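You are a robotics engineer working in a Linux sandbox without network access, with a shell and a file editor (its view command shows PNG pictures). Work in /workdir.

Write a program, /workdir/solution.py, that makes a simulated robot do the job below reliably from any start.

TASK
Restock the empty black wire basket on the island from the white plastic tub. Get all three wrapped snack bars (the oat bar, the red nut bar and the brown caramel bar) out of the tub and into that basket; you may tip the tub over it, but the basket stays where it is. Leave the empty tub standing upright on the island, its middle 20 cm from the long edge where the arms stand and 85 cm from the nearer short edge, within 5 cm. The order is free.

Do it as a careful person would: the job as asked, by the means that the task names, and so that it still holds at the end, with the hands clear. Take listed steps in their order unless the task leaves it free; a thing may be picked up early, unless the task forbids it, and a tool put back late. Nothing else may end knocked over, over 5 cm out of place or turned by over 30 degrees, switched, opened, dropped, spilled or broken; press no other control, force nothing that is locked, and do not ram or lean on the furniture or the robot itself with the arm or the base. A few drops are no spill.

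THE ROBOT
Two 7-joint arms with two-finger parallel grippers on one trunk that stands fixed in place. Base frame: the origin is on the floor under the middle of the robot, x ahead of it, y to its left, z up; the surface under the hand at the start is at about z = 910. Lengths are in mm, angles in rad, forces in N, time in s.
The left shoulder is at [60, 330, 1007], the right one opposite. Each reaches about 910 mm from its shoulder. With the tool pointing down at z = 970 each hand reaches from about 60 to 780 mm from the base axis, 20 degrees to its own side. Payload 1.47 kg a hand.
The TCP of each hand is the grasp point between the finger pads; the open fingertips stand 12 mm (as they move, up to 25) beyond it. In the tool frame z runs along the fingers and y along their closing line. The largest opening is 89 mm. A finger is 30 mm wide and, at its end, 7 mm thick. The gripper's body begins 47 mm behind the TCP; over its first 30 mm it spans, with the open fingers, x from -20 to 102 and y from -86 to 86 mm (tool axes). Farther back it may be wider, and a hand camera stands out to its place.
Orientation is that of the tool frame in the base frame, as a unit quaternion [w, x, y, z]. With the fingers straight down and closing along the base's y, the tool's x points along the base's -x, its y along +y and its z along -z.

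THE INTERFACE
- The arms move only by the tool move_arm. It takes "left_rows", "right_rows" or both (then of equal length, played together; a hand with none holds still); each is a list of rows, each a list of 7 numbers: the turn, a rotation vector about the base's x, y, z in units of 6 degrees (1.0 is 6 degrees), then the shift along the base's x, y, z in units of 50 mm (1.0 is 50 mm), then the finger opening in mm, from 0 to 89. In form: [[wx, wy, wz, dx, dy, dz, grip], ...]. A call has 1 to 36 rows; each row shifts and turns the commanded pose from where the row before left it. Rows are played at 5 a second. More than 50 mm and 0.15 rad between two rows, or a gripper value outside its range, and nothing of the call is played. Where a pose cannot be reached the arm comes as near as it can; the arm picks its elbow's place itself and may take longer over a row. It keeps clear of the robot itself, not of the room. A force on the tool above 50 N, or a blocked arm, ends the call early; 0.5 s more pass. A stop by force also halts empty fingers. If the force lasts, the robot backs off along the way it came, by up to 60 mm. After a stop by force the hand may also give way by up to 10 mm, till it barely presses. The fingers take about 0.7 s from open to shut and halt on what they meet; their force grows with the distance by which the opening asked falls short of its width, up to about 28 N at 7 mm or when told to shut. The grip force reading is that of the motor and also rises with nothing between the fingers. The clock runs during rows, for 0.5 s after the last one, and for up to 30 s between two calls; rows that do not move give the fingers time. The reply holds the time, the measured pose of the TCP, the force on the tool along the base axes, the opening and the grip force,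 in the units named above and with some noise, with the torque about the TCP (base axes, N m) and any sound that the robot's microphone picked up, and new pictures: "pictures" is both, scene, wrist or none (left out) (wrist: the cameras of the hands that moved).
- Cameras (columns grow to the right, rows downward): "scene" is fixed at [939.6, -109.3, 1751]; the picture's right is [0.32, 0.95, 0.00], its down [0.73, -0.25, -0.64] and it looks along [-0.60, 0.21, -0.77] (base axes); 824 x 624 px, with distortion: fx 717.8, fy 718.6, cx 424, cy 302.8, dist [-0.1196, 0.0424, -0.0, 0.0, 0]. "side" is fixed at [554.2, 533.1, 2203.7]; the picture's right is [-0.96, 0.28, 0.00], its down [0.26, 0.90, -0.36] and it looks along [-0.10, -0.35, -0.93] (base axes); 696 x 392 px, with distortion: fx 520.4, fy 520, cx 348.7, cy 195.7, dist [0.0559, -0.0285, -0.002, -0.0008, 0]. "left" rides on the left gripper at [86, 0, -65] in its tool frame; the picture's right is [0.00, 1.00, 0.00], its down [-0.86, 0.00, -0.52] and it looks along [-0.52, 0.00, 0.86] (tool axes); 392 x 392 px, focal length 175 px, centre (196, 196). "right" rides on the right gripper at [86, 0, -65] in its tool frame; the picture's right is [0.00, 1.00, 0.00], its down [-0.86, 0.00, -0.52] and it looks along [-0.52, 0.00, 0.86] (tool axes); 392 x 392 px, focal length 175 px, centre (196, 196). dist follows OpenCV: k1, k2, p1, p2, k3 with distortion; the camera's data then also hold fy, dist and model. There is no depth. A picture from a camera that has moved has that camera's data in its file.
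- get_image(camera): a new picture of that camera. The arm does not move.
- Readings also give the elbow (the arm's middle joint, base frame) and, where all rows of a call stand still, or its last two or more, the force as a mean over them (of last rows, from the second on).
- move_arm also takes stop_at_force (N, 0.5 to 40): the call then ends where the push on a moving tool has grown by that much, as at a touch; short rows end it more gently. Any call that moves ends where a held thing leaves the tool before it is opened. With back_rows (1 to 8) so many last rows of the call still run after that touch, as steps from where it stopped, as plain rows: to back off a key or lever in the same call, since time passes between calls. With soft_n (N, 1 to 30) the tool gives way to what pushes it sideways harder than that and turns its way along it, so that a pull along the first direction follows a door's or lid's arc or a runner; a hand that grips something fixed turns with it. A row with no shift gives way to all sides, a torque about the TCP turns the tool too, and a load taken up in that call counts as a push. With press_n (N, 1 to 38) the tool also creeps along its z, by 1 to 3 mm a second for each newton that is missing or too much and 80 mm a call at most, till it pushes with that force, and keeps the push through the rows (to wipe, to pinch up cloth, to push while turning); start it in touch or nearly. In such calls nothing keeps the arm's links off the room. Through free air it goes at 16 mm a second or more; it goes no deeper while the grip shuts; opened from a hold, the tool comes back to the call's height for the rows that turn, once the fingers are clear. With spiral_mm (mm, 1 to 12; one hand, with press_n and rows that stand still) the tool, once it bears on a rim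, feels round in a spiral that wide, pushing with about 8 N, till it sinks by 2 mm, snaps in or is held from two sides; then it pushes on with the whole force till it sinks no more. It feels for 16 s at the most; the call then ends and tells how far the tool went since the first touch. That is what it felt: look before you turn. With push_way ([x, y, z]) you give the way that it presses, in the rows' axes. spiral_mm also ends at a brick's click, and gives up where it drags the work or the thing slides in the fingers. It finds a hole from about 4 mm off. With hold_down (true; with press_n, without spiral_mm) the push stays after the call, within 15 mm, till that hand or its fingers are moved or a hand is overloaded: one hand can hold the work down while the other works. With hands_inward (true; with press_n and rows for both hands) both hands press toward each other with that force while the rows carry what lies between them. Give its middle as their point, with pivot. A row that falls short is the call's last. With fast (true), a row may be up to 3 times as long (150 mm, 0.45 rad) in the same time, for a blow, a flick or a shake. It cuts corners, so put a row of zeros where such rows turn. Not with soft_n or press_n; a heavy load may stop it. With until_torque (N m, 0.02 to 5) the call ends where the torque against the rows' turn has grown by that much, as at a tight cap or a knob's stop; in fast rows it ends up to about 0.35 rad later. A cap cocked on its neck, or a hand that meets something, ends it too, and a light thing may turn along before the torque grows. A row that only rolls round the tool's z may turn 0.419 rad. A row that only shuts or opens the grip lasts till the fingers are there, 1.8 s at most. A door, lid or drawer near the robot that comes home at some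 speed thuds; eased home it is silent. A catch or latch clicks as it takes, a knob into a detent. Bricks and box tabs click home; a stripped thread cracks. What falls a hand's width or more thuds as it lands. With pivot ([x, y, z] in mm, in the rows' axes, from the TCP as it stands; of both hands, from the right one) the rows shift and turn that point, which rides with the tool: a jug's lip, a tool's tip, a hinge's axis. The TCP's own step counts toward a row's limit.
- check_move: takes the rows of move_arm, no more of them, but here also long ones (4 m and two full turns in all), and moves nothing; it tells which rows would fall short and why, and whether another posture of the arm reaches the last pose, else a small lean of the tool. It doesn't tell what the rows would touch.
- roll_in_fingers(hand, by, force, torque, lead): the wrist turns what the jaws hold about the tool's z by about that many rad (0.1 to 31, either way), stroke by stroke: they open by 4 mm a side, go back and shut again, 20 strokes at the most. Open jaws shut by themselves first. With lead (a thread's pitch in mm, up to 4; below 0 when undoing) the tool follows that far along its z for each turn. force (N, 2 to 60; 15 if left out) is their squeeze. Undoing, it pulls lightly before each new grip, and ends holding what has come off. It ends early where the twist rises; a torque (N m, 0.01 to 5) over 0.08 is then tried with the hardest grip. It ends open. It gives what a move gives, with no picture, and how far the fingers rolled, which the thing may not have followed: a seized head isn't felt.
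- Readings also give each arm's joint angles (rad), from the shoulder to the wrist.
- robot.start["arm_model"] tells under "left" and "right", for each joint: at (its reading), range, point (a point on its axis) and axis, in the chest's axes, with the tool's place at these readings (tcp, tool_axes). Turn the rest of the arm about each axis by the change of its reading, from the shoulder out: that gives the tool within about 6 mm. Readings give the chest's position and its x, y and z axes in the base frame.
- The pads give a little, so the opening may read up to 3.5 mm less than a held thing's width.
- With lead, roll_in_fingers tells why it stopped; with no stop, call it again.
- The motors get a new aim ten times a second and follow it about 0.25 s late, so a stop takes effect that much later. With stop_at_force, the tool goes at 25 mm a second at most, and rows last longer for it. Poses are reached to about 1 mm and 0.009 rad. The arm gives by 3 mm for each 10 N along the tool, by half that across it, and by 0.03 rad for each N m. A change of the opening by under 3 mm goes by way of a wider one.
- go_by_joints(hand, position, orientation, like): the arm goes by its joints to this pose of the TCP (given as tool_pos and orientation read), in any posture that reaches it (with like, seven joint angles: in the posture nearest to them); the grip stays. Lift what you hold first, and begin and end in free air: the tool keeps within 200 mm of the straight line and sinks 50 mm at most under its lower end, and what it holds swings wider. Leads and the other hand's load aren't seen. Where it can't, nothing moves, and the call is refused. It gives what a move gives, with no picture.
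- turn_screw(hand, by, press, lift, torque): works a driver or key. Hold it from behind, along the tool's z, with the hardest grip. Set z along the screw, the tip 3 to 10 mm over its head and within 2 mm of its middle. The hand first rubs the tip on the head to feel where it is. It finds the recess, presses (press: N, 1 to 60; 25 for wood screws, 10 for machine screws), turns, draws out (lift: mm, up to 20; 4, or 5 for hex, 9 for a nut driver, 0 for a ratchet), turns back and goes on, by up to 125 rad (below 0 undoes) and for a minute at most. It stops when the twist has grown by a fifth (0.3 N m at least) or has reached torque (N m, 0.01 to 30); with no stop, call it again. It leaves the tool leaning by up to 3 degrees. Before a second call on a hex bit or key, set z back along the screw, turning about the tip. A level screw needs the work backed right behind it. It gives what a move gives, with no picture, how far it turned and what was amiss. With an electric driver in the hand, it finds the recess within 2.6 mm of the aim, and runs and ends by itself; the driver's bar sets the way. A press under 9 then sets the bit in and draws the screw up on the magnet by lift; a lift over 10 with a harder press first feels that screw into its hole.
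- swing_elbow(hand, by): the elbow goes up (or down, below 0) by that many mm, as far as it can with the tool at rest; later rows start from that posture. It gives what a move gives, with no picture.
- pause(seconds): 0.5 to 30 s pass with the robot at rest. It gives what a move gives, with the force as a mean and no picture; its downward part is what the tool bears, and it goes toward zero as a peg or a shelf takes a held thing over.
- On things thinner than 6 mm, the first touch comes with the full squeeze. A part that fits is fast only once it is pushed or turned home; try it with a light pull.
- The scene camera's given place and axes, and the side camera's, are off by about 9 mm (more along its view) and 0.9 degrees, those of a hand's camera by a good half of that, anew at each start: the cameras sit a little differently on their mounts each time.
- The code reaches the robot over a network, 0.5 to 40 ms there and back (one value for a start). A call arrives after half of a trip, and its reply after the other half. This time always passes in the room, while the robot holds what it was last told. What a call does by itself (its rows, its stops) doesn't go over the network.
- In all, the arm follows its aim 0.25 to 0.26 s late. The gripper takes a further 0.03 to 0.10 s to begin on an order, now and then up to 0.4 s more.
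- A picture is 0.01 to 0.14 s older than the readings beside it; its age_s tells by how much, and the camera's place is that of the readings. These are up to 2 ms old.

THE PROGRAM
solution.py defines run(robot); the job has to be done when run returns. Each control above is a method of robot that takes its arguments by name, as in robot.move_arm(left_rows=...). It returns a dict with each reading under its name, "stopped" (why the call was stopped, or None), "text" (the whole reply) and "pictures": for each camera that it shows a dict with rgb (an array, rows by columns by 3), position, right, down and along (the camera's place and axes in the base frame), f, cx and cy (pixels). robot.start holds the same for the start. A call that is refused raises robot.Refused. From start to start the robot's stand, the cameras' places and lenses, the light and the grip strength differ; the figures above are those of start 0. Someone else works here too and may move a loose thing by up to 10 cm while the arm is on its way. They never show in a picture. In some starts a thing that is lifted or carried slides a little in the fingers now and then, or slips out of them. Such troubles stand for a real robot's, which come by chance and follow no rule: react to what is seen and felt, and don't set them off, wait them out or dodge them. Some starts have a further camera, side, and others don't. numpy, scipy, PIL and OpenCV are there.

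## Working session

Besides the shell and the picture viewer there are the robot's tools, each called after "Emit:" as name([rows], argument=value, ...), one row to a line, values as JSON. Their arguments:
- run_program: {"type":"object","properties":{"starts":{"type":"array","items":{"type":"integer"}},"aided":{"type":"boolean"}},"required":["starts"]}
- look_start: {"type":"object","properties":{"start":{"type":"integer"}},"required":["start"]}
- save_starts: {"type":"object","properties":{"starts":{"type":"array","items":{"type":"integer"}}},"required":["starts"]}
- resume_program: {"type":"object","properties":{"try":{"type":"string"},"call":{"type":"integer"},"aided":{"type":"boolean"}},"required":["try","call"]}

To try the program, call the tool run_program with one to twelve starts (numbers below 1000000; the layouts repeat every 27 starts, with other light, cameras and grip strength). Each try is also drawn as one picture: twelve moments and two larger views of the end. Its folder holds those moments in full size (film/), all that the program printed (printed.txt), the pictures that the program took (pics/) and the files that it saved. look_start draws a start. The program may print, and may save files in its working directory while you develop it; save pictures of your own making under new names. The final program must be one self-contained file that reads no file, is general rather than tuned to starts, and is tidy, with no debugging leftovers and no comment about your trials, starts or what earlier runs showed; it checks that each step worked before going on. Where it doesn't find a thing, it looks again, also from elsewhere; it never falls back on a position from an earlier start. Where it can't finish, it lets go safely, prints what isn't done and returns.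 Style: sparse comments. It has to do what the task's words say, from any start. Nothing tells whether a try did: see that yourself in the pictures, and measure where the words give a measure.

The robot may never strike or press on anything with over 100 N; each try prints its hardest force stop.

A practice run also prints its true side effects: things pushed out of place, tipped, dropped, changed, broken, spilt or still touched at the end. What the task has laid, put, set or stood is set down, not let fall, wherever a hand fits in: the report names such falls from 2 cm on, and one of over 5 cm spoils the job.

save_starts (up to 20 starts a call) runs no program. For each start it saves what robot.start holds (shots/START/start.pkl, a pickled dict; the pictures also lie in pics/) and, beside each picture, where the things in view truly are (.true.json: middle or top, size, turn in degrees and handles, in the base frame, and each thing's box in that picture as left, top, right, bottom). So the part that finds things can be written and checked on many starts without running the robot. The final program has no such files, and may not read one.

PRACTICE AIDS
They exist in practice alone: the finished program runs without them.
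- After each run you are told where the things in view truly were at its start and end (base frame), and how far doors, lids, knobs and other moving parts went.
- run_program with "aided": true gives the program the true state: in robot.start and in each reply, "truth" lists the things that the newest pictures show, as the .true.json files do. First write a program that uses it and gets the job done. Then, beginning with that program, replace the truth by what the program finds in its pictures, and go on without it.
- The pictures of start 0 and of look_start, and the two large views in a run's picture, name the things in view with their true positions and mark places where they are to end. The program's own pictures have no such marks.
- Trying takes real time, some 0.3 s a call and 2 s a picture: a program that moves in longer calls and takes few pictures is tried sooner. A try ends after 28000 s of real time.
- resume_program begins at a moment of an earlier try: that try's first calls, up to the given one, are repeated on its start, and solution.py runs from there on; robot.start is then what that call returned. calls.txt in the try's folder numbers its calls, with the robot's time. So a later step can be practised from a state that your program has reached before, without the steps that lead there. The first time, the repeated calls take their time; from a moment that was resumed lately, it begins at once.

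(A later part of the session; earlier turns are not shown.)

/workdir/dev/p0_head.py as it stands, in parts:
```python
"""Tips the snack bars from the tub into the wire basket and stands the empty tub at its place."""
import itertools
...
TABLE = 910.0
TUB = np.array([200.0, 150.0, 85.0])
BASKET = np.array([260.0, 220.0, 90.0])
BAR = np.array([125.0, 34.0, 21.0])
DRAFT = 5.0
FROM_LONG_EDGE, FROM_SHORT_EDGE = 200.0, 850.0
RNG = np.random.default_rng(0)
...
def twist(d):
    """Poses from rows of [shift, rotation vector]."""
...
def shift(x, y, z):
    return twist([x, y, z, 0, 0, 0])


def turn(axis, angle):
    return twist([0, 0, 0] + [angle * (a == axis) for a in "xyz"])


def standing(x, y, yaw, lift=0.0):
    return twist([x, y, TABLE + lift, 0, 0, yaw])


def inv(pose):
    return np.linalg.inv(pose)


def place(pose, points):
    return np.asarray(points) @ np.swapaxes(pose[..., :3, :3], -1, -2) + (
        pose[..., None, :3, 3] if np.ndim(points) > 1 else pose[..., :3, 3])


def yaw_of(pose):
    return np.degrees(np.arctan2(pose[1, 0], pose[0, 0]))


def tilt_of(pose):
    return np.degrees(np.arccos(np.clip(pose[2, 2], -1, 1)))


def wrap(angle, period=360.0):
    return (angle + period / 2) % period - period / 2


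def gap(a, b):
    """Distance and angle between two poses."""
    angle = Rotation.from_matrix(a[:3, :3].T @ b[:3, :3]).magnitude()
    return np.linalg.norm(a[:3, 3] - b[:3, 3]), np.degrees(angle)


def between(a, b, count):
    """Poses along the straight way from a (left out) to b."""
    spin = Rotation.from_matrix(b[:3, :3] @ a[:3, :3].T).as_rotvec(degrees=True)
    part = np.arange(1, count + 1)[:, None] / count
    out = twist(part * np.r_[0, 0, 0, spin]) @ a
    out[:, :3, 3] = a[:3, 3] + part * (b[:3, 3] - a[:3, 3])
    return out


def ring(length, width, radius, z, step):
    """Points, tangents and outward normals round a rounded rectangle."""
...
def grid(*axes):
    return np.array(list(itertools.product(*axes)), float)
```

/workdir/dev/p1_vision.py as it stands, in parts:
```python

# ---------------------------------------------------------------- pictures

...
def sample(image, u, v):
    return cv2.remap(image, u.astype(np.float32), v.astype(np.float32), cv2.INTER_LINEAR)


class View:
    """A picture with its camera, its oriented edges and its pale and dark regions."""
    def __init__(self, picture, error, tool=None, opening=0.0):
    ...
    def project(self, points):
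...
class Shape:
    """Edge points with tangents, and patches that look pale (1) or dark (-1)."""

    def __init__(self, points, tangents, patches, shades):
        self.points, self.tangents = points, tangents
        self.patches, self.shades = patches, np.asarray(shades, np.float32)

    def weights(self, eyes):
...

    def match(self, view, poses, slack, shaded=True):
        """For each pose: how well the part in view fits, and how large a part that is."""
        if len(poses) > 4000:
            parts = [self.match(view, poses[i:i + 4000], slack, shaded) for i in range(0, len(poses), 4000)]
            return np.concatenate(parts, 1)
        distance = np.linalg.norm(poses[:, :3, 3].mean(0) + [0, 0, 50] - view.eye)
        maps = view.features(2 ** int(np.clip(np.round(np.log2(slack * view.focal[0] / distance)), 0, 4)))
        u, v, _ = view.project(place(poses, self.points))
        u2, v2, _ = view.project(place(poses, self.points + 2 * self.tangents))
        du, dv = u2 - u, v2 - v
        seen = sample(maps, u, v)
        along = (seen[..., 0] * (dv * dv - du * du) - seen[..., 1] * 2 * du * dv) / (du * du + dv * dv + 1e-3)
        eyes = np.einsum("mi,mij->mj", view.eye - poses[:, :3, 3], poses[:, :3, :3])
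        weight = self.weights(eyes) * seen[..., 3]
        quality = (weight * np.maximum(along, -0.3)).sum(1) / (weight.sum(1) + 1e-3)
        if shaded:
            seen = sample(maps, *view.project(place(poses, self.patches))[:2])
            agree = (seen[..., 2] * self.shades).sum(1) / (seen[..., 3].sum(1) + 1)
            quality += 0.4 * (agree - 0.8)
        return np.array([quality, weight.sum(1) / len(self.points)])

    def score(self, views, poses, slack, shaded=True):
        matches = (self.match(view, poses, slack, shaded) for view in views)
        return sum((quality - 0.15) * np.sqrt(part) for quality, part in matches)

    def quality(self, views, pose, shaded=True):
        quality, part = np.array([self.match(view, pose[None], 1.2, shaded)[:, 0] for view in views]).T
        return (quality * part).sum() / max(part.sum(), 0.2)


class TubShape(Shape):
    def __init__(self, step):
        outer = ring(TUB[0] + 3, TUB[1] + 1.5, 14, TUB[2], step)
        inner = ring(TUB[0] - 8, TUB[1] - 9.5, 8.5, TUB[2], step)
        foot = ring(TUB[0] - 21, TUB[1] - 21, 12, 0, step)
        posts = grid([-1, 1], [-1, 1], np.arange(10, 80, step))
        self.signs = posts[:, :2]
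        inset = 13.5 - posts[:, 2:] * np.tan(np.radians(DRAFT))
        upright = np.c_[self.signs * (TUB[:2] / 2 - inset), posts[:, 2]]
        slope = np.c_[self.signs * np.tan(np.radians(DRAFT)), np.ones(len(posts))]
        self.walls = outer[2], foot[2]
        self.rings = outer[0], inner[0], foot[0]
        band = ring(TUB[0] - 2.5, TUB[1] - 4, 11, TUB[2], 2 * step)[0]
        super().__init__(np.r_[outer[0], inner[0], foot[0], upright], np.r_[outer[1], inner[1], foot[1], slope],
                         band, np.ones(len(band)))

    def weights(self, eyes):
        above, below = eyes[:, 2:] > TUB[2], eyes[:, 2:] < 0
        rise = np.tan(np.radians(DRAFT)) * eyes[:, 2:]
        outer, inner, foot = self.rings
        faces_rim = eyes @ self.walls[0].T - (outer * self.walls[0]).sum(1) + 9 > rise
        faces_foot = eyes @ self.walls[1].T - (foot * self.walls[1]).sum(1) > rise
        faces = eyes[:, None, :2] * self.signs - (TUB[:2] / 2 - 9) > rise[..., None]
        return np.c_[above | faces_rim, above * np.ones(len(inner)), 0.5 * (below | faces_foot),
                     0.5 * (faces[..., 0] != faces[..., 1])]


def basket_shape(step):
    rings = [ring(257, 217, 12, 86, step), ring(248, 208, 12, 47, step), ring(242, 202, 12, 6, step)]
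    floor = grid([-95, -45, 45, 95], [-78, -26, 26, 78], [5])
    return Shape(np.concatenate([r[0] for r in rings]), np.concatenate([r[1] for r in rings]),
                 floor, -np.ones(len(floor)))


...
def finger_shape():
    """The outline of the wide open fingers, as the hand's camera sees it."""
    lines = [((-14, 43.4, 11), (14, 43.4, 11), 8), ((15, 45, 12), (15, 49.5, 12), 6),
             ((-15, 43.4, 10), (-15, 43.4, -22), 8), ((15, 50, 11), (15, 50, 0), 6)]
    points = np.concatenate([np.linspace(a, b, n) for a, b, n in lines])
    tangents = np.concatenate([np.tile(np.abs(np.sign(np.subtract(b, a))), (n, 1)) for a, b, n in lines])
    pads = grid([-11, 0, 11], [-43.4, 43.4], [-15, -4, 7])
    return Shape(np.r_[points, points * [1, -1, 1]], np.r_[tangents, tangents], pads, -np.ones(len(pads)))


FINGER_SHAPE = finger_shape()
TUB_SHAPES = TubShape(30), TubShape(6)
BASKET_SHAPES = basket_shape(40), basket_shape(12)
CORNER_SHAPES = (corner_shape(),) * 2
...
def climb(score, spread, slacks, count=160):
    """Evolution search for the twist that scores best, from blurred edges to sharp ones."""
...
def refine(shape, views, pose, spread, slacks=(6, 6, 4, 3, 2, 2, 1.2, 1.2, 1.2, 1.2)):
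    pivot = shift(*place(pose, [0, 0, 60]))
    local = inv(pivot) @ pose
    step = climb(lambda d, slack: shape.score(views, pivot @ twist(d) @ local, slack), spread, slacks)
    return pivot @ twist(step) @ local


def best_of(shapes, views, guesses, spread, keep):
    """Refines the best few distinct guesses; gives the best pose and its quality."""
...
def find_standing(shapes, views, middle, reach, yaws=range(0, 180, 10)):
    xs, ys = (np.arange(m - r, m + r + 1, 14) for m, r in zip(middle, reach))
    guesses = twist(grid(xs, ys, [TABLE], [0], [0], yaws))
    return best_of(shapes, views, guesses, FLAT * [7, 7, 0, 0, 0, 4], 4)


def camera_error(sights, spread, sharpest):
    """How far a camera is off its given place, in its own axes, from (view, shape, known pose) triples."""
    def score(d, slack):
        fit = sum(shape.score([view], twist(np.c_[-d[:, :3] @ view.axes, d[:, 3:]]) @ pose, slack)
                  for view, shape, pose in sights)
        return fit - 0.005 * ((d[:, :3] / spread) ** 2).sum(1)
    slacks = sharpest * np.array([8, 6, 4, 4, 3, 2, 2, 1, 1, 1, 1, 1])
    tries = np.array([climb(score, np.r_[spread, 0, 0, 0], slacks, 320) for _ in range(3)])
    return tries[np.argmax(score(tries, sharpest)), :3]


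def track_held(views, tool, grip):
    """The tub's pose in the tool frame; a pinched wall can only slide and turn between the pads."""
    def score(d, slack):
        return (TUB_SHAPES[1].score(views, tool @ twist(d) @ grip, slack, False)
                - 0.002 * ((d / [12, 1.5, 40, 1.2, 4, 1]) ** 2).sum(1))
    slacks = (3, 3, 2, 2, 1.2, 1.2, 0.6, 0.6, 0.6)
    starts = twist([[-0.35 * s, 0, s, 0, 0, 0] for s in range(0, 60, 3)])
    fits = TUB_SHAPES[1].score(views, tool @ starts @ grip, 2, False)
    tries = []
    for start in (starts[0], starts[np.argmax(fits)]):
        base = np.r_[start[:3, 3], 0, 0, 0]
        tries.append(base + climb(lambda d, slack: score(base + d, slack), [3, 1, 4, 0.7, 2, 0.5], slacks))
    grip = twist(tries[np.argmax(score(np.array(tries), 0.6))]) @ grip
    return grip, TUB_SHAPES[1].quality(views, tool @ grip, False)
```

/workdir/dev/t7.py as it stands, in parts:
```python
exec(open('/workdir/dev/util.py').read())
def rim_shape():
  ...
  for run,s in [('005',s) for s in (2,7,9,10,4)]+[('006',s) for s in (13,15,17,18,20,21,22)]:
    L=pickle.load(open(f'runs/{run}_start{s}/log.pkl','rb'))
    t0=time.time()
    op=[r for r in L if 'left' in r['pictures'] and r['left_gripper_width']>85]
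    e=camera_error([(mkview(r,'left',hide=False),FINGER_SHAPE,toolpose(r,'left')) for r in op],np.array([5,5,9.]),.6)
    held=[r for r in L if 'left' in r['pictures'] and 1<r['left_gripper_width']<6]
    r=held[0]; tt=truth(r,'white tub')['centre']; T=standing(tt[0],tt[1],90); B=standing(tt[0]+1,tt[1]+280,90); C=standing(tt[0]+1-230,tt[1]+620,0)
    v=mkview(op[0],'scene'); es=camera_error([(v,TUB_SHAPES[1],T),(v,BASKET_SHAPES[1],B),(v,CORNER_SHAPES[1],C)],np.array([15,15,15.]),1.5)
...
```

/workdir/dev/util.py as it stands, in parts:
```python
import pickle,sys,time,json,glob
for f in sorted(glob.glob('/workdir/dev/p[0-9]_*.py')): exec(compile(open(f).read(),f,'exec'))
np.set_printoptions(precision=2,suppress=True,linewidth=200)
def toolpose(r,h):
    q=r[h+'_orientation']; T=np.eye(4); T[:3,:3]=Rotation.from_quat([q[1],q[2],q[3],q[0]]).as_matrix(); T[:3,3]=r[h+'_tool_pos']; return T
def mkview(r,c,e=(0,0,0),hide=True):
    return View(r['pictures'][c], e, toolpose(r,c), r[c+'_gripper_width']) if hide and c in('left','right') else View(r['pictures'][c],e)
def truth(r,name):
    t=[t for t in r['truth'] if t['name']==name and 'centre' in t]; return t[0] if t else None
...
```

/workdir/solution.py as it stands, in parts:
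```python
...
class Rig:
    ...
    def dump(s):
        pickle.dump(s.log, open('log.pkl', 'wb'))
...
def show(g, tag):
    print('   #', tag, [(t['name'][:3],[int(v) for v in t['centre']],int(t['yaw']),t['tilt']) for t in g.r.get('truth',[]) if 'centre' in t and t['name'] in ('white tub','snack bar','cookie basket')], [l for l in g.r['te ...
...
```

```bash
cd /workdir; mkdir -p dev/old; cp dev/p0_head.py dev/old/head_v1.py; cp dev/p1_vision.py dev/old/vision_v1.py
python3 - <<'EOF'
import re
s=open('dev/p1_vision.py').read()
s=s.replace('''    def __init__(self, points, tangents, patches, shades):
        self.points, self.tangents = points, tangents
        self.patches, self.shades = patches, np.asarray(shades, np.float32)
''','''    def __init__(self, points, tangents, patches=None, shades=1.0):
        self.points, self.tangents, self.patches, self.shades = points, tangents, patches, shades
''')
s=s.replace("def match(self, view, poses, slack, shaded=True):","def match(self, view, poses, slack):")
s=s.replace("poses[i:i + 4000], slack, shaded)","poses[i:i + 4000], slack)")
s=s.replace("        if shaded:\n","        if self.patches is not None:\n")
s=s.replace("def score(self, views, poses, slack, shaded=True):","def score(self, views, poses, slack):")
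s=s.replace("self.match(view, poses, slack, shaded) for","self.match(view, poses, slack) for")
s=s.replace("def quality(self, views, pose, shaded=True):","def quality(self, views, pose):")
s=s.replace("pose[None], 1.2, shaded)","pose[None], 1.2)")
s=s.replace('''    def __init__(self, step):
        outer = ring(TUB[0] + 3, TUB[1] + 1.5, 14, TUB[2], step)
        inner = ring(TUB[0] - 8, TUB[1] - 9.5, 8.5, TUB[2], step)
''','''    def __init__(self, step, lit=True):
        outer, inner = rim_rings(step)
''')
s=s.replace("                         band, np.ones(len(band)))","                         band if lit else None)")
s=s.replace('''class TubShape(Shape):''','''def rim_rings(step):
    return ring(TUB[0] + 3, TUB[1] + 1.5, 14, TUB[2], step), ring(TUB[0] - 8, TUB[1] - 9.5, 8.5, TUB[2], step)


class TubShape(Shape):''')
s=s.replace('''    return Shape(np.concatenate([r[0] for r in rings]), np.concatenate([r[1] for r in rings]),
                 floor, -np.ones(len(floor)))''','''    return Shape(*np.concatenate(rings, 1)[:2], floor, -1.0)''')
s=s.replace("pads, -np.ones(len(pads)))","pads, -1.0)")
s=s.replace('''TUB_SHAPES = TubShape(30), TubShape(6)
''','''RIM_SHAPE = Shape(*np.concatenate(rim_rings(2.5), 1)[:2])
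HELD_SHAPE = TubShape(6, lit=False)
TUB_SHAPES = TubShape(30), TubShape(6)
''')
s=s[:s.index("def track_held")]
s=s.replace('''def camera_error(''','''def find_tumbled(views, middle):
    """The tub near this place, leaning or lying on a side."""
    axes = [np.array([1, 0, 0]), np.array([0, 1, 0])]
    leans = twist([[0, 0, 0, *(axis * tilt)] for axis in axes for tilt in np.arange(10, 100, 12.5)])
    poses = (twist(grid([0], [0], [0], [0], [0], range(0, 360, 15)))[:, None] @ leans).reshape(-1, 4, 4)
    corners = place(poses, TUB_OUTLINE)
    poses[:, :3, 3] = np.c_[-corners[..., :2].mean(1), TABLE + 6 - corners[..., 2].min(1)]
    xs, ys = (np.arange(m - 154, m + 155, 22) for m in middle)
    guesses = (twist(grid(xs, ys, [0], [0], [0], [0]))[:, None] @ poses).reshape(-1, 4, 4)
    return best_of(TUB_SHAPES, views, guesses, np.array([9, 9, 9, 5, 5, 6.0]), 20)


def camera_error(''')
s+='''def track_held(near, far, tool, grip):
    """The tub's pose in the tool frame; a pinched wall can only slide and turn between the pads."""
    def score(d, slack):
        poses = tool @ twist(d) @ grip
        return (0.6 * RIM_SHAPE.match(near, poses, 0.7 * slack)[0] + HELD_SHAPE.score([far], poses, 1.5 * slack)
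                - 0.002 * ((d / [15, 1, 30, 1, 4, 1]) ** 2).sum(1))
    slides = grid(range(-24, 25, 3), [0], range(0, 52, 3), [0], [0], [0])
    tries = [np.zeros(6)]
    for base in (np.zeros(6), slides[np.argmax(score(slides, 2))]):
        spread = [2, 0.5, 3, 0.5, 1.5, 0.5]
        tries.append(base + climb(lambda d, slack: score(base + d, slack), spread, (2, 2, 2, 1, 1, 1, 1, 1)))
    grip = twist(tries[np.argmax(score(np.array(tries), 1) + [0.03, 0, 0])]) @ grip
    return grip, RIM_SHAPE.match(near, (tool @ grip)[None], 0.7)[0, 0]


def find_bars(views, frame, low, high):
    """The pose of each bar that shows in this rectangle of a frame on the island."""
    cell = 2.5
    xs, ys = np.arange(low[0], high[0], cell), np.arange(low[1], high[1], cell)
    plane = place(frame, np.dstack([*np.meshgrid(xs, ys), np.full((len(ys), len(xs)), BAR[2] - 2)]))
    offsets = np.dstack(np.meshgrid(*[np.arange(-30, 31) * cell] * 2))
    stencils = {}
    for yaw in range(0, 180, 6):
        outside = (np.abs(offsets @ turn("z", yaw)[:2, :2]) - BAR[:2] / 2).max(2)
        body, fringe = outside < -1, (outside > 2) & (outside < 10)
        stencils[yaw] = (body / body.sum() - 0.5 * fringe / fringe.sum()).astype(np.float32)
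    found, best = {}, dict.fromkeys(BAR_HUES, 0.2)
    for view in views:
        u, v, _ = view.project(plane)
        red, green, blue = np.moveaxis(sample(view.tone, u, v), 2, 0) + 0.02
        vivid = (blue < 0.8 * red) & (red - blue > 0.07) & (sample(view.free, u, v) > 0.9)
        hue = (green - blue) / np.maximum(red - blue, 0.01)
        for name, (least, most) in BAR_HUES.items():
            mask = (vivid & (hue > least) & (hue <= most)).astype(np.float32)
            if mask.sum() < 60:
                continue
            for yaw, stencil in stencils.items():
                _, fit, _, (i, j) = cv2.minMaxLoc(cv2.filter2D(mask, -1, stencil, borderType=cv2.BORDER_CONSTANT))
                if fit > best[name]:
                    best[name], found[name] = fit, frame @ twist([xs[i], ys[j], 0, 0, 0, yaw])
    return found
'''
open('dev/p1_vision.py','w').write(s)
h=open('dev/p0_head.py').read()
h=h.replace("DRAFT = 5.0\n",'''BAR_HUES = {"red nut bar": (-0.5, 0.14), "brown caramel bar": (0.14, 0.62), "oat bar": (0.62, 1.3)}
DRAFT = 5.0
''')
h+='''TUB_OUTLINE = np.r_[ring(*TUB[:2], 12, TUB[2], 25)[0], ring(*TUB[:2] - 18, 12, 0, 25)[0]]


'''
open('dev/p0_head.py','w').write(h)
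EOF
cat > dev/t8.py <<'EOF'
exec(open('/workdir/dev/util.py').read().replace("exec(compile(open(f).read()","exec(compile(open(f).read().replace('    return found','    return found,best')"))
for run,s in [('006',s) for s in range(11,23)]+[('005',2)]:
    L=pickle.load(open(f'runs/{run}_start{s}/log.pkl','rb'))
    tt=truth(L[1],'white tub')['centre']; C=standing(tt[0]+1-230,tt[1]+620,0)
    op=[r for r in L if 'left' in r['pictures'] and r['left_gripper_width']>85]
    e=camera_error([(mkview(r,'left',hide=False),FINGER_SHAPE,toolpose(r,'left')) for r in op],np.array([5,5,9.]),.6)
    for rs in (L[1:3],[r for r in L if 'left' in r['pictures']][-1:]):
        t0=time.time(); f,b=find_bars([mkview(r,'left',e) for r in rs],C,(12,-1100),(470,-12))
        bars=[t for t in rs[-1]['truth'] if t['name']=='snack bar' and 'centre' in t]
        o=[]
        for k,p in f.items():
            t=min(bars,key=lambda t:np.linalg.norm(p[:2,3]-t['centre'][:2])); o.append(f"{k[:3]} {b[k]:.2f} {(p[:2,3]-t['centre'][:2]).round()} {wrap(yaw_of(p)-t['yaw'],180):.0f}")
        print(s,*o,round(time.time()-t0,1),sep=' | ')
EOF
python3 dev/t8.py
```

```text
11 | red 0.71 [-2.  0.] -0 | bro 0.66 [-4. -2.] -2 | oat 0.92 [-2.  2.] -2 | 0.6
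11 | red 0.95 [-2. -4.] 1 | bro 0.97 [-3. -7.] 0 | oat 0.98 [-2. -7.] 0 | 0.3
12 | red 0.65 [-2.  0.] -0 | bro 0.51 [-1. -2.] -2 | oat 0.89 [-2.  2.] -2 | 0.6
12 | red 0.91 [-2. -2.] -1 | bro 0.94 [-0. -2.] 1 | oat 0.95 [-0. -4.] -1 | 0.3
13 | red 0.63 [-2.  0.] -0 | bro 0.65 [-1.  0.] -2 | oat 0.92 [-2.  2.] -2 | 0.6
13 | red 0.90 [-2.  4.] 1 | bro 0.96 [ 0. -6.] 0 | oat 0.95 [ 1. -6.] -1 | 0.3
14 | red 0.76 [-4.  0.] -0 | bro 0.70 [-4.  0.] -2 | oat 0.92 [-4.  2.] -2 | 0.6
14 | red 0.96 [-4. -4.] 0 | bro 0.93 [-4. -3.] 2 | oat 0.95 [-2. -6.] 3 | 0.3
15 | red 0.68 [ 1. -2.] -0 | bro 0.50 [ 2. -5.] -2 | oat 0.89 [4. 2.] -2 | 0.6
15 | red 0.93 [ 2. -7.] -2 | bro 0.93 [ 1. -4.] -1 | oat 0.91 [ 2. -6.] 4 | 0.3
16 | red 0.57 [-4.  2.] -0 | oat 0.87 [-2.  2.] -2 | bro 0.65 [-4.  0.] -2 | 0.6
16 | red 0.90 [-2.  1.] 1 | bro 0.95 [-2. -4.] -3 | oat 0.96 [ 2. -4.] 0 | 0.3
17 | red 0.71 [-2.  0.] -0 | bro 0.62 [-4.  0.] -2 | oat 0.90 [-2.  2.] -2 | 0.6
17 | red 0.28 [-13. -78.] -39 | bro 0.89 [ -5. -14.] 0 | oat 0.56 [ -4. -41.] -2 | 0.3
18 | red 0.60 [-4.  5.] -0 | bro 0.61 [-4.  2.] -2 | oat 0.82 [-4.  4.] -2 | 0.6
18 | red 0.92 [-6.  4.] 0 | bro 0.94 [-2. -2.] -1 | oat 0.91 [-2.  0.] -3 | 0.3
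19 | red 0.65 [-2.  0.] -0 | bro 0.55 [-1.  0.] -2 | oat 0.91 [1. 2.] -2 | 0.6
19 | red 0.89 [-3. -2.] 0 | bro 0.96 [-1. -3.] 0 | oat 0.92 [-0. -4.] 1 | 0.3
20 | red 0.61 [-4.  2.] -0 | bro 0.57 [-4.  0.] -2 | oat 0.80 [-2.  2.] -2 | 0.5
20 | red 0.88 [-3.  1.] 1 | bro 0.93 [-4. -4.] -1 | oat 0.88 [-2.  8.] 3 | 0.3
21 | red 0.65 [-4.  0.] -0 | bro 0.59 [-6.  0.] -2 | oat 0.90 [-4.  2.] -2 | 0.5
21 | red 0.91 [-6. -5.] 1 | bro 0.97 [-6. -5.] 0 | oat 0.93 [-7. -6.] -1 | 0.3
22 | red 0.62 [ -2. -10.] -0 | bro 0.46 [-4. -2.] -2 | oat 0.90 [-2.  2.] -2 | 0.6
22 | red 0.88 [-3. -4.] -1 | bro 0.99 [-1. -5.] -1 | oat 0.96 [ 2. -4.] -1 | 0.3
2 | red 0.70 [-4.  2.] -0 | bro 0.67 [-4.  0.] -2 | oat 0.92 [-4.  2.] -2 | 0.6
2 | 0.0
```

```bash
cd /workdir; cat > dev/p2_motion.py <<'EOF'


# ---------------------------------------------------------------- the arm, its grips and its ways

DOWN = turn("y", 180)
AHEAD = turn("y", -25) @ turn("z", 179) @ DOWN
SHOULDER = np.array([60.0, 330.0, 1007.0])
LOW, HIGH = 45.0, 145.0


class Trouble(Exception):
    """A step did not work, so the robot has to look again."""


class Arm:
    def __init__(self, robot, side):
        self.robot, self.side, self.reply, self.opening = robot, side, robot.start, 89.0

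    @property
    def tool(self):
        w, x, y, z = self.reply[self.side + "_orientation"]
        pose = shift(*self.reply[self.side + "_tool_pos"])
        pose[:3, :3] = Rotation.from_quat([x, y, z, w]).as_matrix()
        return pose

    @property
    def width(self):
        return self.reply[self.side + "_gripper_width"]

    def rows(self, way, step):
        rows = []
        for a, b in zip([self.tool, *way], way):
            count = strides(a, b, step)
            row = np.r_[spin(a, b) / 6, (b - a)[:3, 3] / 50] / count
            rows += [row.tolist() + [float(self.opening)]] * count
        return rows

    def reaches(self, way):
        if max(stretch(pose) for pose in way) > 735:
            return False
        way = [way[k] for k in np.unique(np.linspace(0, len(way) - 1, 30).round().astype(int))]
        try:
            return "fall short" not in self.robot.check_move(**{self.side + "_rows": self.rows(way, 1e4)})["text"]
        except self.robot.Refused:
            return False

    def move(self, way, step=40, pictures="none", **options):
        """Follows the poses; tells whether the tool arrived."""
        rows = self.rows(way, step)
        while rows:
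            now, rows = rows[:36], rows[36:]
            self.reply = self.robot.move_arm(**{self.side + "_rows": now}, **options,
                                             pictures="none" if rows else pictures)
            if self.reply["stopped"]:
                return False
        distance, angle = gap(self.tool, way[-1])
        return distance < 10 and angle < 4

    def go(self, way, step=40, pictures="none"):
        if not self.move(way, step, pictures):
            raise Trouble(f"the {self.side} hand did not get there ({self.reply['stopped'] or 'out of reach'})")

    def fingers(self, opening, pictures="none"):
        self.opening = opening
        self.move([self.tool] * 3, pictures=pictures)


def strides(a, b, step):
    distance, angle = gap(a, b)
    return int(np.ceil(max(distance / step, 5 * angle / step, 1)))


def stretch(tool):
    """How far the wrist is from the left shoulder."""
    return np.linalg.norm(place(tool, [0, 0, -250]) - SHOULDER)


def strain(tool):
    """How awkward a pose is for the left arm; it is out of the question from 10 on."""
    angle = gap(tool, AHEAD)[1]
    return max(stretch(tool) - 620, 0) / 60 + (angle / 90) ** 2 + 10 * (stretch(tool) > 730 or angle > 165)


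def hand_points(opening):
    inner = opening / 2
    tip = 26 - 0.14 * opening
    boxes = [((-15, 15), (inner, inner + 7), (8, tip)), ((-15, 15), (inner, inner + 13), (-15, 8)),
             ((-18, 18), (inner, inner + 28), (-30, -15)), ((-20, 20), (inner, inner + 42), (-47, -30)),
             ((-20, 102), (0, 28), (-95, -47)), ((-38, 38), (0, 56), (-220, -56))]
    points = np.concatenate([grid(*(np.linspace(a, b, int((b - a) / 9) + 2) for a, b in box)) for box in boxes])
    return np.r_[points, points * [1, -1, 1]]


def clearance(points, pose, size):
    """Least distance from the points to the walls and the floor of an open box."""
    local = place(inv(pose), points)
    height = np.clip(local[:, 2], 0, size[2])
    side = (np.abs(local[:, :2]) - size[:2] / 2).max(1) + 1.5 + (size[2] - height) * np.tan(np.radians(DRAFT))
    return min(np.hypot(side, local[:, 2] - height).min(), np.hypot(np.maximum(side, 0), local[:, 2]).min())


def outside(points, pose, size):
    """How far points lie outside the footprint of a box (negative within it)."""
    return (np.abs(place(inv(pose), points)[..., :2]) - size[:2] / 2).max(-1)


def rim_grip(wall, along=0, lean=20, flip=0, depth=27):
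    """The tool's pose in the tub's frame where it pinches a wall; walls 0 and 2 are the short ones."""
    out, half = TUB[wall % 2] / 2, TUB[1 - wall % 2] / 2
    return (turn("z", 90 * wall) @ shift(out - 1.5, along * (half - 42), TUB[2]) @ turn("y", DRAFT)
            @ shift(0, 0, -depth) @ turn("z", flip - 90) @ DOWN @ turn("y", lean))


POURING_GRIPS = [(0, rim_grip(wall)) for wall in (0, 2)]
ALL_GRIPS = [(0.6 * abs(along) + abs(lean - 15) / 40 + (depth < 20), rim_grip(wall, along, lean, flip, depth))
             for wall, along, lean, flip, depth
             in itertools.product(range(4), (0, -1, 1), (20, 0, 40, 60, -20, -40), (0, 180), (27, 13))]


def levelled(pose):
    """The tub turned upright about its middle by the shortest way."""
    axis = np.cross(pose[:3, 2], [0, 0, 1])
    upright = twist(np.r_[0, 0, 0, axis / max(np.linalg.norm(axis), 1e-9) * tilt_of(pose)]) @ pose
    return standing(*middle_of(pose), yaw_of(upright))


def middle_of(tub):
    return place(tub, [0, 0, TUB[2] / 2])[:2]


def route(start, end, basket, swerve):
    """Poses of the carried tub: low over the island, high over the basket, nearer the robot by swerve."""
    aside = shift(-swerve, 0, 0)
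    stops = [start, levelled(start), aside @ levelled(start), aside @ end, end]
    way = [start]
    for stop in stops[1:]:
        if strides(way[-1], stop, 5) > 1 or stop is end:
            way += list(between(way[-1], stop, strides(way[-1], stop, 19)))
    for k, pose in enumerate(way):
        outline = place(pose, TUB_OUTLINE)
        height = np.clip(HIGH - 3.5 * (outside(outline, basket, BASKET).min() - 12), LOW, HIGH)
        way[k] = shift(0, 0, TABLE + height - outline[:, 2].min()) @ pose
    return way


def tipped(basket, along, height, tilt):
    """The tub turned about the foot of its far wall, which is placed in the basket's frame."""
    return basket @ shift(along, 0, height) @ turn("y", tilt) @ shift(8 - TUB[0] / 2, 0, 0)


def pouring_legs(basket):
    """The lip sinks to just over the basket's floor, so that the bars slide out and do not fall."""
    legs = [[(0, HIGH, 0), (-20, 110, 30)], [(-45, 45, 60)], [(-70, 20, 85)], [(-70, 38, 100), (-70, 56, 112)],
            [(-90, 100, 112), (-90, 150, 112)], [(0, 140, 45), (0, HIGH, 0)]]
    last, poses = legs[0][0], []
    for leg in legs:
        poses.append([])
        for key in leg:
            count = int(np.ceil(max(abs(key[2] - last[2]) / 7.9, 1)))
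            poses[-1] += [tipped(basket, *p) for p in np.linspace(last, key, count + 1)[1:]]
            last = key
    return poses
EOF
cat > dev/p3_task.py <<'EOF'


# ---------------------------------------------------------------- the job

LOOKOUTS = np.array([[470, 320, 1210], [500, 60, 1190], [430, -140, 1200]])
SEEN = 0.48


class Job:
    def __init__(self, robot):
        self.robot, self.arm = robot, Arm(robot, "left")
        self.hand_error = self.scene_error = self.rim_error = None
        self.corner = self.basket = self.tub = None
        self.grip = self.first_grip = None
        self.bars, self.shaken = {}, False

    # ------------------------------------------------------------ seeing

    def picture(self, camera):
        pictures = self.arm.reply.get("pictures") or {}
        return (pictures if camera in pictures else self.robot.get_image(camera=camera)["pictures"])[camera]

    def hand_view(self, error=0):
        return View(self.picture("left"), self.hand_error + error, self.arm.tool, self.arm.width)

    def scene_view(self):
        return View(self.picture("scene"), self.scene_error)

    def scan(self, offset):
        """Pictures from above the work area, and one of the scene with the arm out of the way."""
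        self.arm.opening, shots = 89, []
        lookouts = LOOKOUTS if self.arm.tool[1, 3] > 100 else LOOKOUTS[::-1]
        for spot in lookouts:
            leftmost = spot[1] == LOOKOUTS[0, 1]
            self.arm.go([shift(*spot + offset) @ AHEAD], pictures="both" if leftmost else "wrist")
            shots.append((self.picture("left"), self.arm.tool, self.arm.width))
            if leftmost:
                scene = self.picture("scene")
        if self.scene_error is None:
            fingers = [(View(picture, np.zeros(3)), FINGER_SHAPE, tool) for picture, tool, _ in shots]
            self.hand_error = camera_error(fingers, np.array([5, 5, 9.0]), 0.6)
        return [View(picture, self.hand_error, tool, width) for picture, tool, width in shots], scene

    def locate(self, views, scene):
        """Finds the island's corner, the basket and the tub; names the first that does not show."""
        if self.corner is None:
            corner, quality = find_standing(CORNER_SHAPES, views, (350, 620), (170, 250), range(-16, 17, 4))
            if quality < SEEN:
                return "corner of the island"
            self.corner = corner
        if self.scene_error is not None:
            views = views + [View(scene, self.scene_error)]
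        area = place(self.corner, [260, -560, 0])[:2]
        basket, quality = find_standing(BASKET_SHAPES, views, area, (200, 480))
        if quality >= SEEN or self.basket is None or not self.shaken:
            if quality < SEEN:
                return "basket"
            self.basket = standing(*basket[:2, 3], yaw_of(basket) % 180)
        tub, quality = find_standing(TUB_SHAPES, views, area - [0, 80], (230, 560))
        if self.shaken:
            fallen, fit = find_tumbled(views, middle_of(self.tub))
            if fit > quality + 0.03 and tilt_of(fallen) > 4:
                tub, quality = fallen, fit + 0.1
        if quality < SEEN:
            return "tub"
        self.tub = tub
        if self.scene_error is None:
            known = [(TUB_SHAPES[1], tub), (BASKET_SHAPES[1], self.basket), (CORNER_SHAPES[1], self.corner)]
            view = View(scene, np.zeros(3))
            self.scene_error = camera_error([(view, *sight) for sight in known], np.full(3, 15.0), 1.5)
        return None

    def survey(self):
        self.bars = {}
        for offset in ([0, 0, 0], [-50, 110, 30], [20, -60, -25]):
            views, scene = self.scan(np.array(offset))
            missing = self.locate(views, scene)
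            if missing is None:
                self.bars = {**self.find_bars(views), **self.bars}
                if len(self.bars) == len(BAR_HUES) or not self.tub_stands():
                    break
        if missing:
            raise Trouble(f"the {missing} was not found")
        self.shaken = not self.tub_stands()

    def find_bars(self, views):
        return find_bars(views, self.corner, (12, -FROM_SHORT_EDGE - 250), (470, -12))

    def tub_stands(self):
        return tilt_of(self.tub) < 4 and outside(self.tub[:3, 3], self.basket, BASKET) > 0

    def bars_in(self, pose, size):
        return [name for name, bar in self.bars.items() if outside(bar[:3, 3], pose, size) < 0]

    def goal(self):
        return place(self.corner, [FROM_LONG_EDGE, -FROM_SHORT_EDGE, 0])[:2]

    def tub_at_goal(self):
        return self.tub_stands() and np.linalg.norm(self.tub[:2, 3] - self.goal()) < 25

    def basket_moved(self):
        view = self.scene_view()
        yaws = yaw_of(self.basket) + np.arange(-30, 31, 10)
        basket, quality = find_standing(BASKET_SHAPES, [view], self.basket[:2, 3], (112, 112), yaws)
        better = quality > max(BASKET_SHAPES[1].quality([view], self.basket) + 0.15, 0.4)
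        if better and gap(basket, self.basket)[0] > 15:
            self.basket = basket
            return True
        return False

    # ------------------------------------------------------------ handling the tub

    def fits(self, tool, opening, boxes):
        """Whether the hand keeps clear of the island and of these open boxes."""
        points = place(tool, hand_points(opening))
        return points[:, 2].min() > TABLE + 3 and all(clearance(points, *box) > 5 for box in boxes)

    def approach(self, tool):
        hover = tool @ shift(0, 0, -80)
        above = hover.copy()
        above[2, 3] = max(hover[2, 3], place(self.tub, TUB_OUTLINE)[:, 2].max() + 60)
        return [above, hover]

    def choose_grip(self, grips, targets):
        """The easiest grip that has room, is in reach and can bring the tub to a target."""
        options = []
        for cost, grip in grips:
            cost += strain(self.tub @ grip) + min(strain(target @ grip) for target in targets)
            if cost < 10:
                options.append((cost, grip))
        boxes, tries = [(self.tub, TUB), (self.basket, BASKET)], 0
        for _, grip in sorted(options, key=lambda option: option[0]):
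            tool = self.tub @ grip
            opening = next((w for w in (50, 32, 20) if self.fits(tool, w, boxes)), None)
            if opening and tries < 25:
                tries += 1
                if self.arm.reaches(self.approach(tool) + [tool, route(self.tub, self.tub, self.basket, 0)[0] @ grip]):
                    return grip, opening
        return None

    def take(self, grip, opening):
        """Looks at the tub from close by, and pinches its wall."""
        self.arm.opening = opening
        self.arm.go(self.approach(self.tub @ grip), pictures="both")
        views = [self.hand_view(), self.scene_view()]
        if tilt_of(self.tub) < 4:
            yaws = yaw_of(self.tub) + np.arange(-80, 90, 10)
            tub, quality = find_standing(TUB_SHAPES, views, self.tub[:2, 3], (112, 112), yaws)
        else:
            tub = refine(TUB_SHAPES[1], views, self.tub, np.array([4, 4, 4, 2, 2, 2.0]))
            quality = TUB_SHAPES[1].quality(views, tub)
        distance, angle = gap(tub, self.tub)
        if quality < 0.25 or distance > 20 or angle > 12:
            raise Trouble("the tub is not where it was")
        self.tub, tool = tub, tub @ grip
        self.arm.move([tool @ shift(0, 0, -65), tool], 15, stop_at_force=6)
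        if gap(self.arm.tool, tool)[0] > 15:
            raise Trouble("the fingers did not get over the tub's wall")
        self.arm.fingers(0, "wrist")
        if not 1.2 < self.arm.width < 8:
            self.arm.fingers(opening)
            raise Trouble("the fingers did not shut on the tub's wall")
        self.grip = self.first_grip = inv(self.arm.tool) @ tub
        self.rim_error = camera_error([(self.hand_view(), RIM_SHAPE, tub)], np.array([2, 2, 3.0]), 0.7)

    def tools(self, way):
        return [pose @ inv(self.grip) for pose in way]

    def check_held(self):
        self.tub = self.arm.tool @ self.grip
        if self.arm.width < 1.2 or "left the tool" in str(self.arm.reply["stopped"]):
            self.grip, self.shaken = None, True
            raise Trouble("the tub slipped out of the fingers")

    def convey(self, leg):
        """Carries the tub through these poses, then sees how it sits in the fingers."""
        arrived = self.arm.move(self.tools(leg), 20, "both")
        self.check_held()
        self.grip, _ = track_held(self.hand_view(self.rim_error), self.scene_view(), self.arm.tool, self.grip)
        self.tub = self.arm.tool @ self.grip
        if not arrived:
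            raise Trouble(f"the tub did not get there ({self.arm.reply['stopped'] or 'out of reach'})")

    def plan(self, targets, onward=()):
        """The legs of a way that the arm can carry the tub along, to the easiest of the targets."""
        ranked = sorted(targets, key=lambda target: strain(target @ inv(self.grip)) + gap(target, self.tub)[1] / 200)
        for target, swerve in itertools.product(ranked[:6], (0, 45, 90)):
            way = route(self.tub, target, self.basket, swerve)
            if self.arm.reaches(self.tools([*way, *onward])):
                first = int(way[0][2, 3] > self.tub[2, 3] + 15)
                cuts = np.linspace(first, len(way), int(np.ceil(len(way) / 9)) + 1).round().astype(int)
                return [way[a:b] for a, b in zip([0, *cuts], cuts) if b > a]
        return None

    def free(self, spots):
        """Poses for the tub at these spots that stay clear of the basket and of bars on the island."""
        poses = [standing(*spot, yaw) for spot in spots for yaw in range(0, 360, 15)]
        bars = [bar[:3, 3] for name, bar in self.bars.items() if name in self.stray]
        return [pose for pose in poses if outside(place(pose, TUB_OUTLINE), self.basket, BASKET).min() > 40
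                and all(outside(bar, pose, TUB) > 65 for bar in bars)]

    def resting_places(self):
        """Poses beside the basket with a short wall handy for pouring."""
        along = place(inv(self.corner), self.basket[:3, 3])[1]
        spots = [place(self.corner, [x, along - y, 0])[:2] for x in (190, 120, 280) for y in (300, 380, 460)]
        return [pose for pose in self.free(spots) if abs(wrap(yaw_of(pose) - 75, 180)) < 35]

    def put(self, *choices):
        """Stands the held tub at the first choice of targets that is in reach."""
        legs = next(filter(None, map(self.plan, choices)), None)
        if legs is None:
            raise Trouble("no place for the tub is in reach")
        for leg in legs:
            self.convey(leg)
        self.convey(legs[-1][-1:]) if abs(self.tub[2, 3] - TABLE - LOW) > 15 or tilt_of(self.tub) > 4 else None
        self.set_down()

    def set_down(self):
        for force in (3, 5, 8):
            height = place(self.tub, TUB_OUTLINE)[:, 2].min() - TABLE
            self.arm.move([shift(0, 0, -height - 25) @ self.arm.tool], 5, stop_at_force=force)
            self.check_held()
            if self.arm.reply["stopped"] and place(self.tub, TUB_OUTLINE)[:, 2].min() < TABLE + 15:
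                break
        self.shaken = self.shaken or tilt_of(self.tub) > 8
        self.arm.fingers(45)
        self.grip = None
        self.withdraw()

    def withdraw(self):
        back = self.arm.tool @ shift(0, 0, -85)
        self.arm.move([back, shift(0, 0, np.clip(1150 - back[2, 3], 20, 70)) @ back], 30)

    def move_tub(self, targets):
        choice = self.choose_grip(ALL_GRIPS, targets) if targets else None
        choice = choice or self.choose_grip(ALL_GRIPS, self.resting_places())
        if choice is None:
            raise Trouble("the tub cannot be gripped where it is")
        self.take(*choice)
        self.put(targets, self.resting_places())

    def pour(self):
        ends = [tipped(self.basket, 0, HIGH, 0) @ turn("z", yaw) for yaw in (180, 0)]
        choices = (self.choose_grip([grip], [end]) for grip, end in zip(POURING_GRIPS, ends))
        choice = min(filter(None, choices), key=lambda c: strain(self.tub @ c[0]), default=None)
        if choice is None:
            return self.move_tub([])
        if choice[0][0, 3] > 0:
            self.tub, choice = self.tub @ turn("z", 180), (POURING_GRIPS[1][1], choice[1])
        self.take(*choice)
        legs = None
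        while legs != []:
            if legs is None:
                onward = [leg[-1] for leg in pouring_legs(self.basket)]
                legs = self.plan([tipped(self.basket, 0, HIGH, 0)], onward)
                if legs is None:
                    raise Trouble("the basket is out of reach with this grip")
            self.convey(legs.pop(0))
            if np.linalg.norm(place(self.grip, [-96, 0, 58]) - place(self.first_grip, [-96, 0, 58])) > 18:
                raise Trouble("the tub slid in the fingers")
            if self.basket_moved():
                legs = None
        for leg in pouring_legs(self.basket):
            self.convey(leg)
        self.put(self.free([self.goal()]), self.resting_places())

    # ------------------------------------------------------------ the whole

    def recover(self):
        """Stands a tub that is still held on the island, and gets the hand clear."""
        try:
            if self.grip is not None:
                self.put(self.resting_places(), self.free([middle_of(self.tub)]))
                return
        except (Trouble, self.robot.Refused) as trouble:
            print(trouble)
        try:
            self.set_down() if self.grip is not None else self.withdraw()
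        except Trouble:
            self.withdraw()

    def next_step(self):
        in_tub, in_basket = self.bars_in(self.tub, TUB), self.bars_in(self.basket, BASKET)
        self.stray = [name for name in self.bars if name not in in_tub + in_basket]
        if not self.tub_stands():
            self.stray = []
            return lambda: self.move_tub([] if len(in_basket) < len(BAR_HUES) else self.free([self.goal()]))
        if in_tub:
            return self.pour
        if not self.tub_at_goal():
            return lambda: self.move_tub(self.free([self.goal()]))
        return None

    def work(self):
        Arm(self.robot, "right").go([shift(270, -480, 1260) @ DOWN])
        self.arm.go([shift(380, 250, 1240) @ turn("z", 90) @ DOWN])
        for _ in range(8):
            try:
                self.survey()
                step = self.next_step()
                if step is None:
                    break
                step()
            except (Trouble, self.robot.Refused) as trouble:
                print(trouble)
                self.recover()


def run(robot):
    Job(robot).work()
EOF
cat > dev/debug.py <<'EOF'


# ======== practice harness (not part of the solution)
import pickle as _pk, time as _tm, traceback as _tb
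_LOG = open('log.txt', 'w'); _REC = []
def _log(*a): print(*a, file=_LOG, flush=True)
def _p(T): return 'None' if T is None else f"({T[0,3]:.0f},{T[1,3]:.0f},{T[2,3]:.0f} y{yaw_of(T):.0f} t{tilt_of(T):.0f})"
def _wrap(cls, name, after):
    f = getattr(cls, name)
    def g(self, *a, **k):
        t = _tm.process_time()
        try: r = f(self, *a, **k)
        except Exception as e:
            _log('!!', name, repr(e)); raise
        _log(name, after(self, r, a, k), f'cpu{_tm.process_time()-t:.1f}'); return r
    setattr(cls, name, g)
def _tr(r): return [(t['name'][:3], [int(v) for v in t['centre']], int(t['yaw']), t['tilt']) for t in r.get('truth', []) if 'centre' in t and t['name'] in ('white tub', 'snack bar', 'cookie basket')] or ''
def _mv(s, r, a, k):
    _REC.append(s.reply); q = s.reply
    return f"#{len(_REC)-1} t={q['time']} {s.side} {_p(s.tool)} want {_p(a[0][-1])} ok={r} w={s.width} F={q[s.side+'_ft_force']} q={np.round(q[s.side+'_joint angles'],1).tolist()} stop={q['stopped']} {[v for kk,v in q.items() if 'sound' in kk] or ''} {_tr(q)}"
_wrap(Arm, 'move', _mv)
_wrap(Arm, 'reaches', lambda s, r, a, k: f"{r} {len(a[0])} end {_p(a[0][-1])} stretch {max(stretch(p) for p in a[0]):.0f}")
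_wrap(Job, 'survey', lambda s, r, a, k: f"corner {_p(s.corner)} basket {_p(s.basket)} tub {_p(s.tub)} goal {s.goal().round()} bars {[n[:3]+_p(b) for n,b in s.bars.items()]} errs {s.hand_error.round(1)} {s.scene_error.round()}")
_wrap(Job, 'convey', lambda s, r, a, k: f"tub {_p(s.tub)} slid {(place(s.grip,[0,0,42])-place(s.first_grip,[0,0,42])).round()} {gap(s.grip,s.first_grip)[1]:.0f}deg")
_wrap(Job, 'choose_grip', lambda s, r, a, k: r and f"{_p(r[0])} {r[1]}")
for _n in ('take', 'basket_moved', 'set_down', 'locate'): _wrap(Job, _n, lambda s, r, a, k: f"{r} tub {_p(s.tub)}")
def _fwrap(name):
    f = globals()[name]
    def g(*a, **k):
        r = f(*a, **k); _log('  ', name, _p(r[0]), f'q={r[1]:.2f}'); return r
    globals()[name] = g
for _n in ('find_standing', 'find_tumbled', 'track_held'): _fwrap(_n)
_run = run
def run(robot):
    try:
        _setup(robot) if '_setup' in globals() else None
        _run(robot)
    except Exception: _log(_tb.format_exc()); raise
    finally: _pk.dump(_REC, open('log.pkl', 'wb'))
EOF
cat > build.sh <<'EOF'
#!/bin/bash
# build.sh [extra files]: solution.py from the parts
cd /workdir; cat dev/p0_head.py dev/p1_vision.py dev/p2_motion.py dev/p3_task.py "$@" > solution.py; python3 -c "import solution" && wc -l solution.py
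EOF
chmod +x build.sh; ./build.sh dev/debug.py; python3 - <<'EOF'
exec(open('/workdir/dev/util.py').read())
T=standing(550,20,90)
print(T@rim_grip(2)); print(T@rim_grip(2,flip=180)); print(AHEAD)
print((Rotation.from_euler('x',5,degrees=True)*Rotation.from_euler('y',-20,degrees=True)*Rotation.from_euler('z',180,degrees=True)*Rotation.from_quat([0,1,0,0])).as_matrix())
B=standing(551,300,90)
for w in (50,32,20):
    p=place(T@rim_grip(2),hand_points(w)); print(len(p),clearance(p,T,TUB),clearance(p,B,BASKET))
EOF
```

```text
907 solution.py
[[  0.94  -0.     0.34 550.  ]
 [ -0.03  -1.     0.08 -76.15]
 [  0.34  -0.09  -0.94 968.1 ]
 [  0.     0.     0.     1.  ]]
[[ -0.94   0.    -0.34 550.  ]
 [ -0.03   1.     0.08 -76.15]
 [  0.34   0.09  -0.94 968.1 ]
 [  0.     0.     0.     1.  ]]
[[ 0.91 -0.02  0.42  0.  ]
 [-0.02 -1.    0.    0.  ]
 [ 0.42 -0.01 -0.91  0.  ]
 [ 0.    0.    0.    1.  ]]
[[ 0.94 -0.    0.34]
 [-0.03 -1.    0.08]
 [ 0.34 -0.09 -0.94]]
4826 10.32515031042438 183.18151420222534
4826 10.32515031042438 192.21589274011544
4826 10.000081987429963 195.71048267735367
```

```bash
cd /workdir; python3 - <<'EOF'
h=open('dev/p0_head.py').read()
h=h.replace('''def gap(a, b):
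    """Distance and angle between two poses."""
    angle = Rotation.from_matrix(a[:3, :3].T @ b[:3, :3]).magnitude()
    return np.linalg.norm(a[:3, 3] - b[:3, 3]), np.degrees(angle)
''','''def spin(a, b):
    return Rotation.from_matrix(b[:3, :3] @ a[:3, :3].T).as_rotvec(degrees=True)


def gap(a, b):
    """Distance and angle between two poses."""
    return np.linalg.norm(a[:3, 3] - b[:3, 3]), np.linalg.norm(spin(a, b))
''')
h=h.replace('''    spin = Rotation.from_matrix(b[:3, :3] @ a[:3, :3].T).as_rotvec(degrees=True)
    part''','''    part''').replace("np.r_[0, 0, 0, spin])","np.r_[0, 0, 0, spin(a, b)])")
open('dev/p0_head.py','w').write(h)
m=open('dev/p2_motion.py').read()
m=m.replace("POURING_GRIPS = [(0, rim_grip(wall)) for wall in (0, 2)]","POURING_GRIP = rim_grip(2)")
open('dev/p2_motion.py','w').write(m)
t=open('dev/p3_task.py').read()
a=t.index("        ends = [tipped(self.basket, 0, HIGH, 0) @"); b=t.index("        self.take(*choice)\n        legs = None")
t=t[:a]+'''        self.tub = min(self.tub, self.tub @ turn("z", 180), key=lambda tub: strain(tub @ POURING_GRIP))
        choice = self.choose_grip([(0, POURING_GRIP)], [tipped(self.basket, 0, HIGH, 0)])
        if choice is None:
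            return self.move_tub([])
'''+t[b:]
t=t.replace("self.bars, self.shaken = {}, False","self.bars, self.stray, self.shaken = {}, [], False")
open('dev/p3_task.py','w').write(t)
EOF
./build.sh dev/debug.py
```

```text
906 solution.py
```

Emit:
run_program(starts=[0,2], aided=true)

```text
start 0: the program ran to its end; ended at 78 s after 30 calls; force stops 0; side effects: none; picture: runs/007_start0/film.png
truly, at the start (base frame, mm): snack bar middle [536.0, -4.0, 924.0], turned 92.0 degrees; cookie basket top [550.0, 300.0, 915.0], turned 90.0 degrees; snack bar middle [568.0, 45.0, 924.0], turned 92.0 degrees; snack bar middle [501.0, 20.0, 924.0], turned 90.0 degrees; white tub middle [549.0, 20.0, 952.0], turned 90.0 degrees; cookie basket middle [550.0, 300.0, 955.0], turned 90.0 degrees
truly, at the end (base frame, mm): snack bar middle [530.0, 341.0, 925.0], turned -90.0 degrees; cookie basket top [550.0, 300.0, 915.0], turned 90.0 degrees; snack bar middle [567.0, 341.0, 925.0], turned -89.0 degrees; snack bar middle [492.0, 339.0, 925.0], turned -89.0 degrees; white tub middle [522.0, -205.0, 952.0], turned 29.0 degrees; island snack end top [510.0, -800.0, 910.0], turned 90.0 degrees; cookie basket middle [550.0, 300.0, 955.0], turned 90.0 degrees; wrapped cup sleeve middle [880.0, 290.0, 1187.0], turned 90.0 degrees

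start 2: the program ran to its end; ended at 77 s after 29 calls; force stops 0; side effects: none; picture: runs/007_start2/film.png
truly, at the start (base frame, mm): snack bar middle [586.0, -5.0, 924.0], turned 92.0 degrees; cookie basket top [600.0, 300.0, 915.0], turned 90.0 degrees; snack bar middle [618.0, 45.0, 924.0], turned 92.0 degrees; snack bar middle [551.0, 20.0, 924.0], turned 90.0 degrees; white tub middle [599.0, 20.0, 952.0], turned 90.0 degrees; island snack end top [560.0, -800.0, 910.0], turned 90.0 degrees; cookie basket middle [600.0, 300.0, 955.0], turned 90.0 degrees
truly, at the end (base frame, mm): snack bar middle [583.0, 344.0, 925.0], turned -92.0 degrees; cookie basket top [600.0, 300.0, 915.0], turned 90.0 degrees; snack bar middle [623.0, 343.0, 925.0], turned -87.0 degrees; snack bar middle [544.0, 345.0, 925.0], turned -88.0 degrees; white tub middle [569.0, -206.0, 952.0], turned 15.0 degrees; island snack end top [560.0, -800.0, 910.0], turned 90.0 degrees; cookie basket middle [600.0, 300.0, 955.0], turned 90.0 degrees
the tub slipped out of the fingers
```

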